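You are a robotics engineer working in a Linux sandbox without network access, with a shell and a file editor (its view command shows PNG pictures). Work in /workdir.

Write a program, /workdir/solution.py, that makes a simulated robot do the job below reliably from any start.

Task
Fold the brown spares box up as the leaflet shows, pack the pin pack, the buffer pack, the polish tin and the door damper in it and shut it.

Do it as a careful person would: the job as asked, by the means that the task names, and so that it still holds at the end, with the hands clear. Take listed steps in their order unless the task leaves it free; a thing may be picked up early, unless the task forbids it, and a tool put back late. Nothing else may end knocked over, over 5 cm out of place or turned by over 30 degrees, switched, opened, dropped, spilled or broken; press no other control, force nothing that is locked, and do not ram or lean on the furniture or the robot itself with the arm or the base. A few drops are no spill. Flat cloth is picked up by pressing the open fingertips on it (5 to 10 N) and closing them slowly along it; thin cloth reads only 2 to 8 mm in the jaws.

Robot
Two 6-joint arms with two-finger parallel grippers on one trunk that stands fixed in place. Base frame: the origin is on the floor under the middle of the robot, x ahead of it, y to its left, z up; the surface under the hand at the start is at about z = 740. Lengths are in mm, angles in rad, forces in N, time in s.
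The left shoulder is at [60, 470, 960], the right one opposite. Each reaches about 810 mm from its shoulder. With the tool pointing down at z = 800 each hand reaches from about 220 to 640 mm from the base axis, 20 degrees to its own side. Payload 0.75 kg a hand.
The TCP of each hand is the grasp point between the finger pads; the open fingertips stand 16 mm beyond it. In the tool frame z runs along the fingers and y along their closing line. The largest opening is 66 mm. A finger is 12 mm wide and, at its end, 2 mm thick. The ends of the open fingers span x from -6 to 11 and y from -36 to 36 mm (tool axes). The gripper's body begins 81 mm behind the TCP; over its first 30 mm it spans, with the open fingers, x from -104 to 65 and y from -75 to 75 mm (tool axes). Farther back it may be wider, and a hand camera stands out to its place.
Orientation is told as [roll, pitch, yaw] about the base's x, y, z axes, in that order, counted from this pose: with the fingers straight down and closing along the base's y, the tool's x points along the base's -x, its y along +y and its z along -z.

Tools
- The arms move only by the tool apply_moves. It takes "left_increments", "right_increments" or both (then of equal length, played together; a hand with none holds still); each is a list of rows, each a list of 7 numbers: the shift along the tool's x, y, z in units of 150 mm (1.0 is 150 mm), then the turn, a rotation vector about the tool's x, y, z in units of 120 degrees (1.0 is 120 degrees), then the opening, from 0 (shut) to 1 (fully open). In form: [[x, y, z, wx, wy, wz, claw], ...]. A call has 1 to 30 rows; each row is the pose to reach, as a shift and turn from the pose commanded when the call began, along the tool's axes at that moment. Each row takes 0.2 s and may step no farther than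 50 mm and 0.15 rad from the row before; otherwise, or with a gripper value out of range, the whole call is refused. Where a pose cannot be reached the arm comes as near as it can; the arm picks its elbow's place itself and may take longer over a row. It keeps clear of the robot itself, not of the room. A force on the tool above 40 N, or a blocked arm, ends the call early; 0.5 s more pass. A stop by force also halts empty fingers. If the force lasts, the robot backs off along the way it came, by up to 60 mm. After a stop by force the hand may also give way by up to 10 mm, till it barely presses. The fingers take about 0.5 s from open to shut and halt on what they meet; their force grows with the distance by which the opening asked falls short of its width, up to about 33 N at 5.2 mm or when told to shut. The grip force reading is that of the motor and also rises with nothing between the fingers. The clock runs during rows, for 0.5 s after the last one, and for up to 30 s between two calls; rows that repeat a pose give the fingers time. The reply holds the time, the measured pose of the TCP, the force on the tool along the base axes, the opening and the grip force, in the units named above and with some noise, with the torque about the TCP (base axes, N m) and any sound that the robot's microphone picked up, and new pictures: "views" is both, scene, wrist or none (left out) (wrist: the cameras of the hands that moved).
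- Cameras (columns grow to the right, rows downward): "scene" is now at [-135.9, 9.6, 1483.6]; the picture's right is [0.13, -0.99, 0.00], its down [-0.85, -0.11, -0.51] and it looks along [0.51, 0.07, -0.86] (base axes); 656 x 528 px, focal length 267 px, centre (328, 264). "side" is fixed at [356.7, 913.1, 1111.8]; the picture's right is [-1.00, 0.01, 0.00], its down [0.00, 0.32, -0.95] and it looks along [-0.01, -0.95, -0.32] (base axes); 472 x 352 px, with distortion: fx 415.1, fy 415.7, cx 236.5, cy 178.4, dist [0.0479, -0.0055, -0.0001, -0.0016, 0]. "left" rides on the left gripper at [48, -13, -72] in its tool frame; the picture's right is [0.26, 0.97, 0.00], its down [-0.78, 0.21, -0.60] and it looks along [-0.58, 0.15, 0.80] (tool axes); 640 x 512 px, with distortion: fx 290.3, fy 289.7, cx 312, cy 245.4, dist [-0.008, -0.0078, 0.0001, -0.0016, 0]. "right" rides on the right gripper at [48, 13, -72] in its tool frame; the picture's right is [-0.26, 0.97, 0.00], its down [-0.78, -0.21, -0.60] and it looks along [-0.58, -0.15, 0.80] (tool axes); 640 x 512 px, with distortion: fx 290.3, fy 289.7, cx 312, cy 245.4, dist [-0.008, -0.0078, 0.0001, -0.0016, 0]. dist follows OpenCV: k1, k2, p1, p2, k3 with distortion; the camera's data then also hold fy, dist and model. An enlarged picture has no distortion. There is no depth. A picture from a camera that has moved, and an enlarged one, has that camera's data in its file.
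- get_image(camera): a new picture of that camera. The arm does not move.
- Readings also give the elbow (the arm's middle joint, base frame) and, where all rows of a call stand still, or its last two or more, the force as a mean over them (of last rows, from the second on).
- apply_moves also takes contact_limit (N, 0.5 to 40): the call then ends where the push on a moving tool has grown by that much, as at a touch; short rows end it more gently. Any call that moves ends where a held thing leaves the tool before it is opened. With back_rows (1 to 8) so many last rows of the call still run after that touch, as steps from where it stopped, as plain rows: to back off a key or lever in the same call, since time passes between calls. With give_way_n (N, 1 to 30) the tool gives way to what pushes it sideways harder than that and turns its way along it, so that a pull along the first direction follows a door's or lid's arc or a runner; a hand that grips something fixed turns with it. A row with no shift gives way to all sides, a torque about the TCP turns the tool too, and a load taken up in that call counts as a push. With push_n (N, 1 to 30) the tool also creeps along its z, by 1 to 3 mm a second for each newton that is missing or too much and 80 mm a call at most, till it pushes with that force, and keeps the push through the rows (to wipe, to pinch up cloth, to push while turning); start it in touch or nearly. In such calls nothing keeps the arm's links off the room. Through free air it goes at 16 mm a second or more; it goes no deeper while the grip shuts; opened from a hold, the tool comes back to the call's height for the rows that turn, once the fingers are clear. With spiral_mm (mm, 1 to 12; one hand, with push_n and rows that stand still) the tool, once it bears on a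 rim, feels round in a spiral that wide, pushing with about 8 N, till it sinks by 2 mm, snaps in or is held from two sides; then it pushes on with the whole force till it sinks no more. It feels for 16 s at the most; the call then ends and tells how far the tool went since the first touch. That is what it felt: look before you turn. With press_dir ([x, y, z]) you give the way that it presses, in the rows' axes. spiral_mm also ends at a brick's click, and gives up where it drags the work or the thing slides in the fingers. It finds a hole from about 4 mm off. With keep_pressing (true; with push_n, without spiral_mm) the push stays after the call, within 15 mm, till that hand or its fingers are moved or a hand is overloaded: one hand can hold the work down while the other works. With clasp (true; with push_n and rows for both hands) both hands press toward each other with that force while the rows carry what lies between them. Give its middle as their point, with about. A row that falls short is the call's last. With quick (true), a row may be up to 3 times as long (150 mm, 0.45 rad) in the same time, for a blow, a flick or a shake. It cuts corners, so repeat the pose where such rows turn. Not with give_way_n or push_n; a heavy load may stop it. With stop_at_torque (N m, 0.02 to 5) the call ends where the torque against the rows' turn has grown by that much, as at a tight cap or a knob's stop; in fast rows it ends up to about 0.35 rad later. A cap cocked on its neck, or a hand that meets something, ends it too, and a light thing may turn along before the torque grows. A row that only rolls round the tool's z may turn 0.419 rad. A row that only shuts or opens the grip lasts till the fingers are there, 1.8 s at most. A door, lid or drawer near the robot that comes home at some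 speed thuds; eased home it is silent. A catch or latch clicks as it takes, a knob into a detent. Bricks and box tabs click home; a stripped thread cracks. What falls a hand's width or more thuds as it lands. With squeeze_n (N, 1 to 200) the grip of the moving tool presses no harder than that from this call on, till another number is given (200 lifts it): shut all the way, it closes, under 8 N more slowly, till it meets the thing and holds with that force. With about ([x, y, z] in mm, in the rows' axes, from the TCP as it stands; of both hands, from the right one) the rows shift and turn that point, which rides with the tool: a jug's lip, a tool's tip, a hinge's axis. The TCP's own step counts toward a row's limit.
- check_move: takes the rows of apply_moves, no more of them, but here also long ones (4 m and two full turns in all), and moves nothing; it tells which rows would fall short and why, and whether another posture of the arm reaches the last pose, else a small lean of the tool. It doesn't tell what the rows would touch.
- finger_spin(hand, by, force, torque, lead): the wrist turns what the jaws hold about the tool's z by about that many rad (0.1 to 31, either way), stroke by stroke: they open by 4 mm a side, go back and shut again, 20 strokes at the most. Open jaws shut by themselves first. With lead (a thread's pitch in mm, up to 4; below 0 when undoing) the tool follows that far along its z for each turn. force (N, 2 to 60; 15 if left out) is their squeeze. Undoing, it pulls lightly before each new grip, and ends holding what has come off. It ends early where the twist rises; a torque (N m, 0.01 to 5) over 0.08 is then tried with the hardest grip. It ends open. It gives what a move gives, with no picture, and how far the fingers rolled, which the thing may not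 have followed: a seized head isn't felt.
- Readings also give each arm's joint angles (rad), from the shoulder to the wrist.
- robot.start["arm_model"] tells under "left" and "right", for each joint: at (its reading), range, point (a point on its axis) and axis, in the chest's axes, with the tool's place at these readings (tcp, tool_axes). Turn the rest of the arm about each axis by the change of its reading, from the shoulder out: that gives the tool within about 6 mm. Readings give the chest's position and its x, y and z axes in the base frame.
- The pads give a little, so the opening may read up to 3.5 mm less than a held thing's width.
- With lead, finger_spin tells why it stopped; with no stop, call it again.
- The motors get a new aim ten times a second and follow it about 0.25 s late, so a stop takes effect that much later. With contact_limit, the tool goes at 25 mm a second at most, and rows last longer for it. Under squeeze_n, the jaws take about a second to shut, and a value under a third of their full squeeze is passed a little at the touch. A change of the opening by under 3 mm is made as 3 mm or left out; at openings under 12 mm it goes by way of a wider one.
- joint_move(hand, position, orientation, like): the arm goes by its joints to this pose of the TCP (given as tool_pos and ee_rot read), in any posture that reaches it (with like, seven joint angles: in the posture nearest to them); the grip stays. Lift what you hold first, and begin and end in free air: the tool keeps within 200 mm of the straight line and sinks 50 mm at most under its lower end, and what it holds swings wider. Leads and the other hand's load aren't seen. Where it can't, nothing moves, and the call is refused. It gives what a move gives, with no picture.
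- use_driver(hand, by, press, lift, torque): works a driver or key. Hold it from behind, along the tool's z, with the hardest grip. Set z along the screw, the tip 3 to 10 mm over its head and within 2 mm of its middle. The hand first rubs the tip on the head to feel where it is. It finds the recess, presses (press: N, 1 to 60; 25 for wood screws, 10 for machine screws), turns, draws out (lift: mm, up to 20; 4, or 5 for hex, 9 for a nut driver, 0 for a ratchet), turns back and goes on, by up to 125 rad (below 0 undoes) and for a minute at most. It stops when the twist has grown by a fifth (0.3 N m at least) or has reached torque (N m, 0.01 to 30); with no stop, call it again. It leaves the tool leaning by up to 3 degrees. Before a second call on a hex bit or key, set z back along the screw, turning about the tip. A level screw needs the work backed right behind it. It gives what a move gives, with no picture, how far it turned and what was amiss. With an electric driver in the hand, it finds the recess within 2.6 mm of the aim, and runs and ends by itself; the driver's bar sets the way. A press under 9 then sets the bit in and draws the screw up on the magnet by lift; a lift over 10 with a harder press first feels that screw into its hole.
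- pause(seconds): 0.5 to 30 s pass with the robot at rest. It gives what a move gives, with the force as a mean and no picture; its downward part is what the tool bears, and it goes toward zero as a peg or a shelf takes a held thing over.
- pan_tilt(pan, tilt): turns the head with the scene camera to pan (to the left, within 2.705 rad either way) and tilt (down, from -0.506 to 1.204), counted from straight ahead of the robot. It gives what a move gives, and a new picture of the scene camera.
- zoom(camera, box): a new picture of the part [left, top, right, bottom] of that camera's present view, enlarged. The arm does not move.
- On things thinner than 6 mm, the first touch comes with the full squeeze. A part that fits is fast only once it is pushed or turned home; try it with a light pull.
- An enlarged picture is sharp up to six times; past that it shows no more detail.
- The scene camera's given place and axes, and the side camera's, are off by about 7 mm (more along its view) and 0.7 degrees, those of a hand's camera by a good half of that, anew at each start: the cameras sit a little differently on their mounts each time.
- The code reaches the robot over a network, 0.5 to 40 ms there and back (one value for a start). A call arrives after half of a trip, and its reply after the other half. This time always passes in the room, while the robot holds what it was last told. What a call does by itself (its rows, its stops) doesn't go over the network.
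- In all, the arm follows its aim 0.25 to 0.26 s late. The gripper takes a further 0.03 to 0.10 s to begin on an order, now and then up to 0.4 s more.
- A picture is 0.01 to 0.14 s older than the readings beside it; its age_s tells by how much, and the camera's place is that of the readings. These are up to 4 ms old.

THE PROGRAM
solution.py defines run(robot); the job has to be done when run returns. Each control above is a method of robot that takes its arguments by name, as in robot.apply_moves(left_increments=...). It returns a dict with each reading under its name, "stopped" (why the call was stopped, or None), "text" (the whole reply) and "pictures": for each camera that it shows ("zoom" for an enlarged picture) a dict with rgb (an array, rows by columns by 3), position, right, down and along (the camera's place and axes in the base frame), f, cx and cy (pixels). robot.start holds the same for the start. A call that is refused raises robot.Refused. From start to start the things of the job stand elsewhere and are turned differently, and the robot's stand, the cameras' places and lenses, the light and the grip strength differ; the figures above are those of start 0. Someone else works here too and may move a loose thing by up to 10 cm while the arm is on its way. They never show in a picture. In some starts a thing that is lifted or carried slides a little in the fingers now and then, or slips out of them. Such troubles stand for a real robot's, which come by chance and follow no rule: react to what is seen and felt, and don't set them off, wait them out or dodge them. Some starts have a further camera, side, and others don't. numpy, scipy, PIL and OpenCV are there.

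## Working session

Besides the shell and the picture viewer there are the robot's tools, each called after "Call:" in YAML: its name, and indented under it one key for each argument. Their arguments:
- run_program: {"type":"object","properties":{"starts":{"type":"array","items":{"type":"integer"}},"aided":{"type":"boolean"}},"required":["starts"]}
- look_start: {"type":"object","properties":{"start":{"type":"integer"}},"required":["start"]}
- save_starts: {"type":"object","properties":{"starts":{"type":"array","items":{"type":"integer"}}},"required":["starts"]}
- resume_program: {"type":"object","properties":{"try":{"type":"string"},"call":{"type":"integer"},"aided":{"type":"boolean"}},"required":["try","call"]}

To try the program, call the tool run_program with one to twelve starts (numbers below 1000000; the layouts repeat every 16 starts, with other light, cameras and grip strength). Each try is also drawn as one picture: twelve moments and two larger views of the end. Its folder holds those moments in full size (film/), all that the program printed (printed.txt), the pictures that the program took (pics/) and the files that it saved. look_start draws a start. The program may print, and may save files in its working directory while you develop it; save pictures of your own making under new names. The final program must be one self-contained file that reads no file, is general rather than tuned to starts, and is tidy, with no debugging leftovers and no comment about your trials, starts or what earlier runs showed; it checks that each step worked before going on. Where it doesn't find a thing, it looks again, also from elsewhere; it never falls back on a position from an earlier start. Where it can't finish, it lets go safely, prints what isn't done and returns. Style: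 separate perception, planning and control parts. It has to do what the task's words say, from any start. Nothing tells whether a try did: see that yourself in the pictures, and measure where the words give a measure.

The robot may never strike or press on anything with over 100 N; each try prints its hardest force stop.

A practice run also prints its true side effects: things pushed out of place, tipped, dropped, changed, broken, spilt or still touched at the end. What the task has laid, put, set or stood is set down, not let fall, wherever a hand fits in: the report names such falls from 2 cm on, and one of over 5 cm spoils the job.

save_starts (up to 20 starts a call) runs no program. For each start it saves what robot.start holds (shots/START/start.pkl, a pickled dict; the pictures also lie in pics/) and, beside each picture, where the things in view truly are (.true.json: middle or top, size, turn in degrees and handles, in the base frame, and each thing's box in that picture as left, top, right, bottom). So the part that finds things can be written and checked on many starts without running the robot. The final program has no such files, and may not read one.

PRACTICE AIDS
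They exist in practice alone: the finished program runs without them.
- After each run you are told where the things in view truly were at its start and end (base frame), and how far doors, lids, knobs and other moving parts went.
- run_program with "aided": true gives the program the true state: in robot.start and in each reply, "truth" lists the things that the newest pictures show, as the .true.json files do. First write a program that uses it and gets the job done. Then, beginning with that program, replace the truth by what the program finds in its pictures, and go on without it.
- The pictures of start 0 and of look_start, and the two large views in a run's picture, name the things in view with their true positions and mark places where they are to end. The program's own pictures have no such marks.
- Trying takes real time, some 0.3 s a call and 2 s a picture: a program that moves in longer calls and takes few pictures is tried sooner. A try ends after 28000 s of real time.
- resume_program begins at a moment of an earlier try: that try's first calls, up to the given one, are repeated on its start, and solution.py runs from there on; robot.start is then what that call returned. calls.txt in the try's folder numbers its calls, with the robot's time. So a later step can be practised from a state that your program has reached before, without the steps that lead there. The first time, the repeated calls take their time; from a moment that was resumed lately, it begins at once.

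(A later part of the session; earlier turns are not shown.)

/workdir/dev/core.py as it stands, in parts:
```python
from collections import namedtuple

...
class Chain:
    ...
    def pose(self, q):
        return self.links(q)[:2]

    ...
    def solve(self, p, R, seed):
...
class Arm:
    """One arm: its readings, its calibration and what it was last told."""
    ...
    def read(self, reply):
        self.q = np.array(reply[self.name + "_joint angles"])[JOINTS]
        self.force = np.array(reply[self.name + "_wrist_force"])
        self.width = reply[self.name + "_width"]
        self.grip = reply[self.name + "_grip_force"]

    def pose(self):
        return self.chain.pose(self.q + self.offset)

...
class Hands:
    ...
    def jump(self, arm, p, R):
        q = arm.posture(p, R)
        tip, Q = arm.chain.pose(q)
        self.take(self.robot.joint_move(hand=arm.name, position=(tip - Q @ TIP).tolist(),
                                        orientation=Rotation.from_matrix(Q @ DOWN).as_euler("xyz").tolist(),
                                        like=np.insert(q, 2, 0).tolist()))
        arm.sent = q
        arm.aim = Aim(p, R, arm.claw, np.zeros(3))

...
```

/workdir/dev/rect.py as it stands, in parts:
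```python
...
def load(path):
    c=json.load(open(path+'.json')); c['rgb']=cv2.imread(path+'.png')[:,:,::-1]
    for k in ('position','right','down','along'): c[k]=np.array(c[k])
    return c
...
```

View /tmp/m.png

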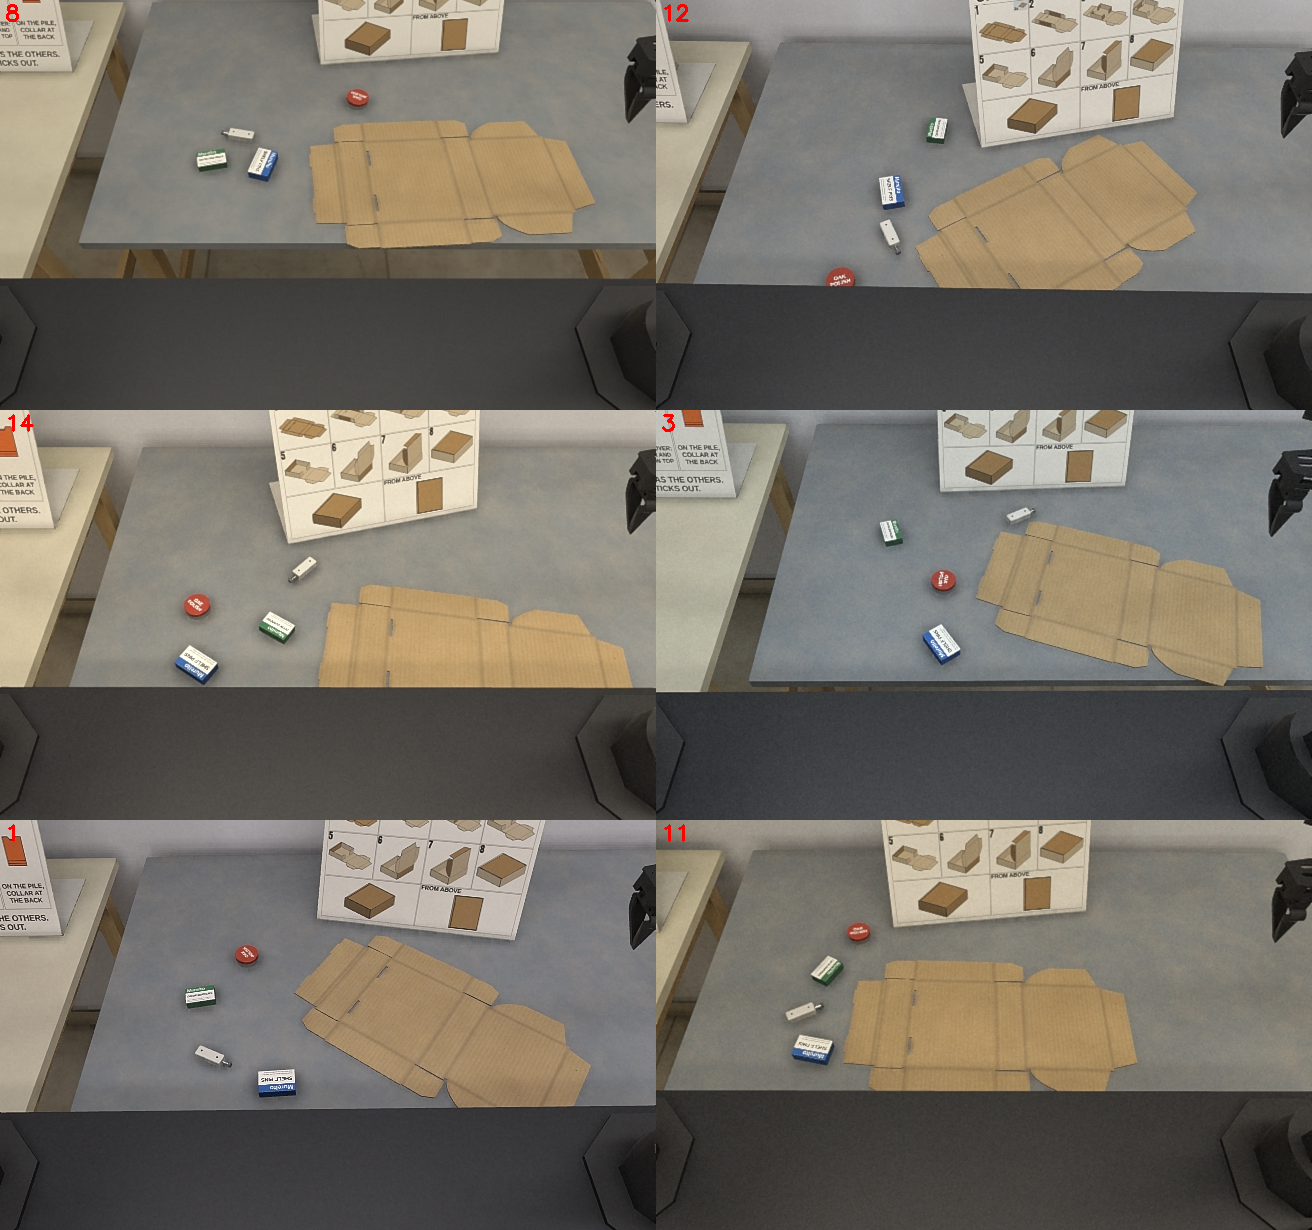

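```bash
mkdir -p /workdir/src; cd /workdir; cat > src/a_model.py <<'EOF'
"""Folds a mailer box as its leaflet shows, packs four things in it and shuts it.

Parts: geometry and the model of the box, perception, control, planning, and the steps of the job.
Lengths are in mm and forces in N; hinge angles, yaws and leans are in degrees.
"""
from collections import namedtuple

import cv2
import numpy as np
from scipy import ndimage
from scipy.optimize import least_squares
from scipy.spatial.transform import Rotation

# ---------------------------------------------------------------- geometry

X, Y, Z = np.eye(3)
ZERO = np.zeros(3)
TABLE = 740.0


class Trouble(Exception):
    """A step cannot go on as planned."""


def vec(*values):
    return np.array(values, float)


def norm(v):
    return float(np.linalg.norm(v))


def unit(v):
    return np.asarray(v, float) / norm(v)


def level(v):
    return unit(vec(v[0], v[1], 0))


def cross(a, b):
    return vec(a[1] * b[2] - a[2] * b[1], a[2] * b[0] - a[0] * b[2], a[0] * b[1] - a[1] * b[0])


def tan(degrees):
    return np.tan(np.radians(degrees))


def polar(radius, degrees):
    return radius * vec(np.cos(np.radians(degrees)), np.sin(np.radians(degrees)))


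def wrap(degrees):
    return (degrees + 180) % 360 - 180


def spin(axis, radians):
    x, y, z = axis
    c, s = np.cos(radians), np.sin(radians)
    k = 1 - c
    return np.array([[c + x * x * k, x * y * k - z * s, x * z * k + y * s],
                     [y * x * k + z * s, c + y * y * k, y * z * k - x * s],
                     [z * x * k - y * s, z * y * k + x * s, c + z * z * k]])


def turn(axis, degrees):
    return spin(axis, np.radians(degrees))


def to_vector(R):
    return Rotation.from_matrix(R).as_rotvec()


def to_matrix(w):
    return spin(unit(w), norm(w)) if np.any(w) else np.eye(3)


def squared_up(R):
    return Rotation.from_matrix(R).as_matrix()


def frame(pointing, closing):
    """Axes of a tool whose fingers point one way and close as nearly as they can along another."""
    z = unit(pointing)
    y = unit(closing - (closing @ z) * z)
    return np.array([cross(y, z), y, z]).T


# ---------------------------------------------------------------- the box and its contents

CARD = 2.7
SIGN = {"near": 1, "far": -1}
Panel = namedtuple("Panel", "parent hinge outward outline")


def die_cut():
    """The panels of the flat blank; u runs to the near side, v from the base to the lid."""
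    def mirrored(half):
        return half + [(-u, v) for u, v in reversed(half)]

    panels = {
        "base": (None, (0, 0), (0, 1), mirrored([(96.5, -81.5), (96.5, 81.6)])),
        "front wall": ("base", (0, -81.5), (0, -1), mirrored([(97.5, -132.6), (97.5, -81.5)])),
        "wall top": ("front wall", (0, -132.6), (0, -1), mirrored([(93.5, -139.2), (93.5, -132.6)])),
        "inner wall": ("wall top", (0, -139.2), (0, -1), mirrored([(90.5, -188.5), (93.5, -139.2)])),
        "back wall": ("base", (0, 81.6), (0, 1), mirrored([(96.3, 81.6), (96.3, 132.6)])),
        "lid": ("back wall", (0, 132.6), (0, 1), mirrored([(92.3, 132.6), (92.3, 285.4)])),
        "flap": ("lid", (0, 285.4), (0, 1), mirrored([(87.5, 285.4), (76, 328)]))}
    wall = [(96.5, -78.2), (147.4, -78.2), (147.4, 78.2), (96.5, 78.2)]
    ear = [(99.6, 78.2), (145.6, 78.2), (145.6, 118.3), (135.6, 137.3), (99.6, 137.3)]
    wing = [(92.3, 138.8), (99.8, 140.4), (108.7, 146), (117.8, 155.8), (126.7, 169.2), (135, 186.2),
            (135, 263), (92.3, 279)]
    tab = [(35.5, -188.5), (37.5, -191.5), (68.5, -191.5), (70.5, -188.5)]
    for side, s in SIGN.items():
        panels[side + " side"] = "base", (96.5 * s, 0), (s, 0), np.multiply(wall, (s, 1))
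        panels[side + " front ear"] = side + " side", (122 * s, -78.2), (0, -1), np.multiply(ear, (s, -1))
        panels[side + " back ear"] = side + " side", (122 * s, 78.2), (0, 1), np.multiply(ear, (s, 1))
        panels[side + " wing"] = "lid", (92.3 * s, 225), (s, 0), np.multiply(wing, (s, 1))
        panels[side + " tab"] = "inner wall", (53 * s, -188.5), (0, -1), np.multiply(tab, (s, 1))
    return {name: Panel(parent, vec(*hinge, 0), vec(*outward, 0),
                        cv2.convexHull(np.float32(outline))[:, 0].astype(float))
            for name, (parent, hinge, outward, outline) in panels.items()}


def rim(outline, heights, spacing=4.0):
    """Points along a polygon at each of the heights, and its direction there."""
    rows = []
    for a, b in zip(outline, np.roll(outline, -1, 0)):
        count = max(1, round(norm(b - a) / spacing))
        rows += [(*(a + (b - a) * (i + 0.5) / count), z, *unit(b - a), 0) for i in range(count) for z in heights]
    return np.array(rows)[:, :3], np.array(rows)[:, 3:]


PANELS = die_cut()
RIMS = {name: rim(panel.outline, (-CARD / 2, CARD / 2)) for name, panel in PANELS.items()}


def carried_by(name):
    """A panel and all those that move with it."""
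    return [name] + [part for other, panel in PANELS.items() if panel.parent == name for part in carried_by(other)]


class Box:
    """The pose of the base and the angle of each hinge."""

    def __init__(self, p, R, angles=None):
        self.p, self.R = p, R
        self.U, self.V = R[:, 0], R[:, 1]
        self.yaw = np.degrees(np.arctan2(R[1, 0], R[0, 0]))
        self.angles = {name: 0.0 for name in PANELS} | (angles or {})
        self.frames = {None: (R, p)}
        for name, panel in PANELS.items():
            Q, t = self.frames[panel.parent]
            fold = turn(cross(panel.outward, Z), self.angles[name])
            self.frames[name] = Q @ fold, t + Q @ (panel.hinge - fold @ panel.hinge)

    def placed(self, x, y, yaw):
        return Box(vec(x, y, TABLE + CARD / 2), turn(Z, yaw), self.angles)

    def folded(self, angles):
        return Box(self.p, self.R, self.angles | angles)

    def nudged(self, change, hinges):
        """Shifted and turned by the first six numbers, with the hinges bent by the others."""
        angles = {name: self.angles[name] + by for name, by in zip(hinges, change[6:])}
        return Box(self.p + change[:3], to_matrix(np.radians(change[3:6])) @ self.R, self.angles | angles)

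    def at(self, u, v, z=0.0):
        """A point in the axes of the base, with z counted from its underside."""
        return self.p + self.R @ vec(u, v, z - CARD / 2)

    def on(self, name, u, v, off=0.0):
        """Where a point of the flat blank is now, off the middle of the card towards its inner face."""
        Q, t = self.frames[name]
        return Q @ vec(u, v, off) + t

    def local(self, p):
        return self.R.T @ (p - self.p) + Z * CARD / 2

    def corners(self, name):
        return np.array([self.on(name, u, v) for u, v in PANELS[name].outline])

    def edges(self, names=PANELS):
        points = [RIMS[name][0] @ self.frames[name][0].T + self.frames[name][1] for name in names]
        return np.vstack(points), np.vstack([RIMS[name][1] @ self.frames[name][0].T for name in names])

    def first_hit(self, eye, targets):
        """Where each ray first meets the card, as a share of the way to its target."""
        nearest = np.full(len(targets), np.inf)
        for name, panel in PANELS.items():
            Q, t = self.frames[name]
            start, rays = (eye - t) @ Q, (targets - eye) @ Q
            sides = np.roll(panel.outline, -1, 0) - panel.outline
            inward = np.c_[-sides[:, 1], sides[:, 0]]
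            bounds = np.sum(inward * panel.outline, 1)
            for z in (-CARD / 2, CARD / 2):
                share = (z - start[2]) / (rays[:, 2] + 1e-9)
                inside = ((start[:2] + rays[:, :2] * share[:, None]) @ inward.T >= bounds - 0.01).all(1)
                nearest = np.where(inside & (share > 0), np.minimum(nearest, share), nearest)
        return nearest


FLAT = Box(ZERO, np.eye(3))

# The size of each thing's body, and its place in the box: u, v and the turn of its long side from v.
Kind = namedtuple("Kind", "length width height colour place")
THINGS = {"pin pack": Kind(62, 40, 20, "blue", (-37, -22, 0)),
          "buffer pack": Kind(55, 36, 18, "green", (37, -24, 0)),
          "polish tin": Kind(47, 47, 19, "red", (-37, 40, 0)),
          "door damper": Kind(52, 20, 17, "white", (35, 36, 90))}
Thing = namedtuple("Thing", "p yaw")
EOF
cat > src/b_sight.py <<'EOF'


# ---------------------------------------------------------------- perception

class Picture:
    """A picture with its camera; the camera's place can be given in place of the one it came with."""

    def __init__(self, data, place=None):
        self.rgb = data["rgb"].astype(np.float32)
        self.p, self.R = place or (vec(*data["position"]),
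                                   squared_up(np.array([data["right"], data["down"], data["along"]]).T))
        self.f = vec(data["f"], data.get("fy", data["f"]))
        self.centre = vec(data["cx"], data["cy"])
        self.dist = data.get("dist", (0, 0, 0, 0))
        self.brown, self.robot = self.layers()

    def layers(self):
        """How much each pixel has of the card's colour, and where the black robot is."""
        red, green, blue = cv2.split(cv2.GaussianBlur(self.rgb, (0, 0), 0.7))
        brown = (red - blue) / (red + blue + 30)
        bright = np.percentile(red, 90)
        dark = (np.maximum(red, blue) < 0.45 * bright) & (brown < 0.16)
        robot = cv2.dilate(cv2.morphologyEx(np.uint8(dark), cv2.MORPH_OPEN, np.ones((9, 9))), np.ones((9, 9)))
        return np.where(robot, np.nan, brown), robot

    def project(self, points):
        c = (np.asarray(points) - self.p) @ self.R
        x, y = (c[..., i] / np.maximum(c[..., 2], 1) for i in (0, 1))
        k1, k2, p1, p2 = self.dist[:4]
        r2 = np.minimum(x * x + y * y, 3)
        k = 1 + k1 * r2 + k2 * r2 * r2
        return np.stack([x * k + 2 * p1 * x * y + p2 * (r2 + 2 * x * x),
                         y * k + p1 * (r2 + 2 * y * y) + 2 * p2 * x * y], -1) * self.f + self.centre

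    def sample(self, layer, pixels):
        pixels = np.float32(np.clip(pixels - 0.5, -9, 9999))
        return cv2.remap(layer, pixels[..., 0], pixels[..., 1], cv2.INTER_LINEAR,
                         borderMode=cv2.BORDER_CONSTANT, borderValue=[np.nan] * 3)

    def normals(self, points, directions):
        """The pixels of points on an edge, and the edge's normal in the picture."""
        pixels = self.project(points)
        along = self.project(points + directions * 0.1) - pixels
        return pixels, along[:, ::-1] * (1, -1) / (np.linalg.norm(along, axis=1, keepdims=True) + 1e-9)


def outline(picture, box):
    """The edge points that stand against the background, and their outward steps of one pixel."""
    points, directions = box.edges()
    rays = points - picture.p
    steps = np.cross(directions, rays)
    steps *= (rays @ picture.R[:, 2] / picture.f[0] / (np.linalg.norm(steps, axis=1) + 1e-9))[:, None]
    free = [np.isinf(box.first_hit(picture.p, points + steps * k)) for k in (0.2, -0.2)]
    index = np.flatnonzero((free[0] != free[1]) & (rays @ picture.R[:, 2] > 30))
    return index, directions[index], (steps * np.where(free[0], 1, -1)[:, None])[index]


def find_outline(picture, box, reach):
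    """Seeks the card's outline across the expected one: which points, their normals, and where along them."""
    index, directions, steps = outline(picture, box)
    points = box.edges()[0][index]
    pixels, normals = picture.normals(points, directions)
    normals *= np.sign(np.sum(normals * (picture.project(points + steps) - pixels), 1))[:, None]
    offsets = np.arange(-reach - 2, reach + 2.01, 0.5)
    profiles = picture.sample(picture.brown, pixels[:, None] + normals[:, None] * offsets[:, None])
    falls, offsets = np.nan_to_num(profiles[:, :-4] - profiles[:, 4:]), offsets[2:-2]
    best = np.argmax(falls[:, 1:-1] * (1 - 0.3 * np.abs(offsets[1:-1]) / reach), 1) + 1
    before, peak, after = (falls[np.arange(len(best)), best + k] for k in (-1, 0, 1))
    offset = offsets[best] + 0.25 * np.clip((before - after) / np.minimum(before - 2 * peak + after, -1e-6), -2, 2)
    seen = np.isfinite(picture.sample(picture.brown, pixels[:, None]))[:, 0]
    for k in (3, max(reach, 5)):
        seen &= np.isinf(box.first_hit(picture.p, points + steps * k))
    found = seen & (peak > 0.05) & (before > 0) & (after > 0)
    return index[found], normals[found], (np.sum(pixels * normals, 1) + offset)[found], seen.sum()


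def align(picture, box, freedom, reaches, hinges=()):
    """Moves and bends the model onto the card's outline; also tells how many points fit, and what share."""
    sigma = vec(*freedom, *[10] * len(hinges))
    for reach in reaches:
        index, normals, goals, seen = find_outline(picture, box, reach)

        def across(change):
            return np.sum(picture.project(box.nudged(change, hinges).edges()[0][index]) * normals, 1)

        now = across(np.zeros(len(sigma)))
        J = np.array([across(probe * 0.01) - now for probe in np.eye(len(sigma))]).T * 100
        change = np.zeros(len(sigma))
        for power in (1, 2, 2, 2):
            weights = (1 + ((goals - now - J @ change) * 4 / reach) ** 2) ** -power
            change = np.linalg.solve(J.T @ (J * weights[:, None]) + np.diag(reach ** 2 / sigma ** 2),
                                     J.T @ (weights * (goals - now)))
        fitting = np.sum(np.abs(goals - now - J @ change) < 2)
        box = box.nudged(change, hinges)
    return box, fitting, fitting / max(seen, 1)


ON_TABLE = (20, 20, 1e-3, 1e-3, 1e-3, 6)
IN_SPACE = (30, 30, 30, 6, 6, 6)


class Plan:
    """The table from above, as a grid of cells."""

    CELL = 4.0
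    XS, YS = np.arange(0, 860, CELL), np.arange(-760, 640, CELL)
    POINTS = np.stack(np.broadcast_arrays(XS[:, None], YS[None, :], TABLE), -1)

    @classmethod
    def view(cls, picture, layer, height=0):
        return picture.sample(layer, picture.project(cls.POINTS + Z * height))

    @classmethod
    def cell(cls, p):
        return tuple(int(np.clip(round((at - axis[0]) / cls.CELL), 0, len(axis) - 1))
                     for at, axis in zip(p, (cls.XS, cls.YS)))

    @classmethod
    def cover(cls, polygons):
        cells = np.zeros(cls.POINTS.shape[:2], np.uint8)
        for polygon in polygons:
            corners = (np.array(polygon)[:, 1::-1] - (cls.YS[0], cls.XS[0])) / cls.CELL
            cv2.fillPoly(cells, [np.int32(np.round(corners))], 1)
        return cells > 0

    @classmethod
    def distance(cls, cells):
        """From each cell to the nearest of these."""
        return ndimage.distance_transform_edt(~cells) * cls.CELL


def search_box(picture, box, yaws):
    """The place at which the model's shape best covers what is brown."""
    brown = np.nan_to_num(np.clip((Plan.view(picture, picture.brown) - 0.15) * 12, -1, 1))
    padded, (i, j), half = np.pad(brown, 100), Plan.cell(box.p), 100
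    best = None
    for yaw in yaws:
        model = box.placed(Plan.XS[i], Plan.YS[j], yaw)
        shapes = [model.corners(name) - picture.p for name in PANELS]
        cover = Plan.cover([picture.p + shape * (TABLE - picture.p[2]) / shape[:, 2:] for shape in shapes])
        pattern = np.float32(2.0 * cover - cv2.dilate(np.uint8(cover), np.ones((13, 13))))
        pattern = np.pad(pattern, half)[i:i + 2 * half + 1, j:j + 2 * half + 1]
        _, score, _, (column, row) = cv2.minMaxLoc(cv2.matchTemplate(padded, pattern, cv2.TM_CCORR))
        if best is None or score > best[0]:
            best = score, Plan.XS[row], Plan.YS[column], yaw
    return box.placed(*best[1:])


def camera_place(picture, box, reaches):
    """Where the camera must be for the flat blank to lie as given, or None."""
    seen, fitting, share = align(picture, box, IN_SPACE, reaches)
    if fitting < 70 or share < 0.7:
        return None
    back = box.R @ seen.R.T
    return box.p + back @ (picture.p - seen.p), back @ picture.R


def calibrate(views, blank):
    """The joints' offsets and the blank's true pose, from views of it by the hands' cameras."""
    def camera(view, x):
        arm, q, picture = view
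        own = x[3:15] if arm.name == "left" else x[15:]
        (p0, R0), (p1, R1) = arm.chain.pose(q), arm.chain.pose(q + own[:6])
        return p1 + R1 @ (R0.T @ (picture.p - p0) + own[6:9]), R1 @ R0.T @ picture.R @ to_matrix(own[9:])

    def misfit(x):
        box = blank.placed(*(vec(*blank.p[:2], blank.yaw) + x[:3]))
        errors = [x / spread]
        for view, (p, R) in measured:
            (p1, R1), p2, R2 = camera(view, x), box.p + box.R @ p, box.R @ R
            errors += [(p1 - p2 + (R1 - R2) @ (100 * Z)) / 0.8, to_vector(R1 @ R2.T) / 0.003]
        return np.concatenate(errors)

    spread = vec(12, 12, 1, *([0.04] * 6 + [4] * 3 + [0.007] * 3) * 2)
    x = np.zeros(27)
    for reaches in ((45, 32, 22, 14, 9, 6, 4, 3), (16, 10, 6, 4, 3, 3)):
        box, measured = blank.placed(*(vec(*blank.p[:2], blank.yaw) + x[:3])), []
        for view in views:
            picture = copy(view[2])
            picture.p, picture.R = camera(view, x)
            place = camera_place(picture, box, reaches)
            if place:
                measured.append((view, (box.R.T @ (place[0] - box.p), box.R.T @ place[1])))
        fit = least_squares(misfit, x, x_scale=spread, loss="soft_l1", f_scale=2)
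        x = fit.x
    counts = [sum(view[0].name == name for view, _ in measured) for name in ("left", "right")]
    if min(counts) < 4 or np.median(np.abs(fit.fun[27:])) > 1.5:
        raise Trouble("the hands' cameras do not agree on where the blank lies")
    calibrate.info = counts, fit.fun[27:].reshape(-1, 6), x
    return x[3:9], x[15:21], blank.placed(*(vec(*blank.p[:2], blank.yaw) + x[:3]))
EOF
sed -i 's/^from collections import namedtuple$/from collections import namedtuple\nfrom copy import copy/' src/a_model.py
cat > /tmp/c.py <<'EOF'
import sys,time,pickle; sys.path.insert(0,'/workdir/dev')
import core
exec(open('/workdir/src/a_model.py').read()+open('/workdir/src/b_sight.py').read())
np.set_printoptions(precision=1,suppress=True,linewidth=200)
tiles=[]
for s in (8,12,14,3,1,11):
    d=pickle.load(open(f'/workdir/runs/045_start{s}/data.pkl','rb')); t0=time.time()
    arms={n:core.Arm(d['start'],n) for n in ('left','right')}
    T=Picture(d['table']); b=search_box(T,FLAT.placed(400,-60,180),range(0,360,4)); t1=time.time()
    b,n,sh=align(T,b,ON_TABLE,(12,8,5,4,3)); P=Picture(d['blank']); b2,n2,sh2=align(P,b,ON_TABLE,(8,5,4,3))
    tr=d['truth']['brown spares box']
    print(s,'table',b.p[:2],round(b.yaw,1),n,round(sh,2),'blank',b2.p[:2],n2,round(sh2,2))
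    l,r,box=calibrate([(arms[n],q,Picture(p)) for n,q,p,*_ in d['views']],b2); c,res,x=calibrate.info
    place=camera_place(P,box,(25,16,10,6,4,3,3))
    print('   err',box.p[:2]-tr['centre'][:2],round(wrap(box.yaw-tr['yaw']),1),c,'rms',res.std(0),'L',l*1000,'R',r*1000,'cam',place[0]-P.p,'t %.0f %.0f'%(t1-t0,time.time()-t1))
    arms['left'].offset,arms['right'].offset=l,r
    for n,q,w,z in d['tips']:
        Q=Picture(z,place); p,R=arms[n].chain.pose(q+arms[n].offset)
        for sg in (1,-1):
            c=p+R[:,1]*sg*w/2; u,v=Q.project(c); M=np.float32([[4,0,80-4*(u-.5)],[0,4,80-4*(v-.5)]])
            im=cv2.warpAffine(z['rgb'],M,(160,160),flags=cv2.INTER_CUBIC)
            e=[(Q.project(c+R[:,0]*k)-(u,v))*4+80 for k in (-6,6)]; cv2.line(im,*[tuple(np.int32(np.round(k))) for k in e],(0,255,0),1); cv2.circle(im,(80,80),2,(255,0,0),-1); tiles.append(im)
    pickle.dump((l,r,place,box.p,box.yaw),open(f'/workdir/runs/045_start{s}/cal.pkl','wb'))
print(np.linalg.norm(Q.project(c+Y)-Q.project(c))*4,'px/mm')
cv2.imwrite('/tmp/m.png',np.vstack([np.hstack(tiles[i:i+8]) for i in range(0,len(tiles),8)])[...,::-1])
EOF
python3 /tmp/c.py
```

```text
8 table [ 438.4 -206.1] -176.9 403 0.9 blank [ 437.6 -205.9] 299 0.66
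   err [-0.4  0.8] 0.2 [8, 8] rms [0.8 1.  1.  0.8 1.5 0.8] L [-9.6 -2.4  3.2 29.1  3.8 31. ] R [ 5.   5.1 -7.9 -5.9 15.2 26. ] cam [-3.3  1.4 -4.4] t 0 5
12 table [ 301.7 -127.5] -149.5 292 0.94 blank [ 301.5 -127.4] 280 0.89
   err [-4.   2.7] -0.4 [8, 8] rms [0.7 1.  1.  0.4 0.7 0.4] L [ 30.6   2.7  13.3 -80.6 -33.3  14. ] R [-4.9  0.1 -3.1 18.6 26.5 47.2] cam [4.1 1.1 6.1] t 0 5
14 table [ 284.5 -225.1] 170.9 250 0.93 blank [ 284.6 -224.7] 224 0.81
   err [ 5.2 -1.5] -0.4 [8, 7] rms [1.  1.2 1.1 1.  1.4 0.8] L [ -0.8   1.8  -6.3  19.6 -36.5   1.9] R [ -0.3   2.7   2.4 -20.4 -20.   -4.7] cam [ 1.2  9.7 -9.3] t 0 5
3 table [ 441.4 -236.1] 161.4 405 0.99 blank [ 441.7 -235.7] 377 0.95
   err [-5.1  0.5] -0.6 [8, 8] rms [0.8 0.9 1.4 0.9 0.9 0.5] L [ 3.3 -5.9  8.2 -1.3 11.2  4.3] R [-7.9 -3.1  4.1 20.5 27.9 56.4] cam [-3.9  3.7  0.4] t 0 5
1 table [ 416.1 -191. ] 145.2 314 0.91 blank [ 416.3 -190.9] 318 0.88
   err [ 7.5 -2.8] -0.1 [8, 8] rms [0.6 0.5 1.8 1.1 0.9 0.9] L [-27.2  -1.6  -5.8  86.3 -21.4  30. ] R [ -4.3  -0.2   5.1  -2.8 -39.9 -29.4] cam [ 9.9 -5.5 -6.5] t 0 5
11 table [383.1  13.4] 178.1 301 0.94 blank [383.1  13.5] 260 0.8
   err [4.1 0.9] 0.3 [8, 8] rms [0.5 0.6 0.7 0.4 0.7 0.2] L [  2.6  -1.6   2.    0.2 -19.8 -60.1] R [  1.6   4.9  -1.1 -14.2 -13.2  -4.8] cam [-1.6  2.6  8.6] t 0 5
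8.27570136416533 px/mm
```

```bash
cd /workdir; ls; ls dev src; wc -l dev/*.py src/*.py
```

```text
dev
pics
runs
shots
solution.py
src
start0
dev:
__pycache__
aid.py
an1.py
an2.py
an3.py
an4.py
an5.py
an6.py
an7.py
core.py
ctl.py
fake.py
kin.py
lib.py
model.py
mont.py
ops.py
p.sh
rect.py
rect2.py

src:
a_model.py
b_sight.py
  338 dev/aid.py
   15 dev/an1.py
   36 dev/an2.py
   28 dev/an3.py
   19 dev/an4.py
   16 dev/an5.py
   16 dev/an6.py
   14 dev/an7.py
  291 dev/core.py
  121 dev/ctl.py
   23 dev/fake.py
   30 dev/kin.py
   79 dev/lib.py
   91 dev/model.py
   16 dev/mont.py
   87 dev/ops.py
   27 dev/rect.py
   15 dev/rect2.py
  212 src/a_model.py
  190 src/b_sight.py
 1664 total
```

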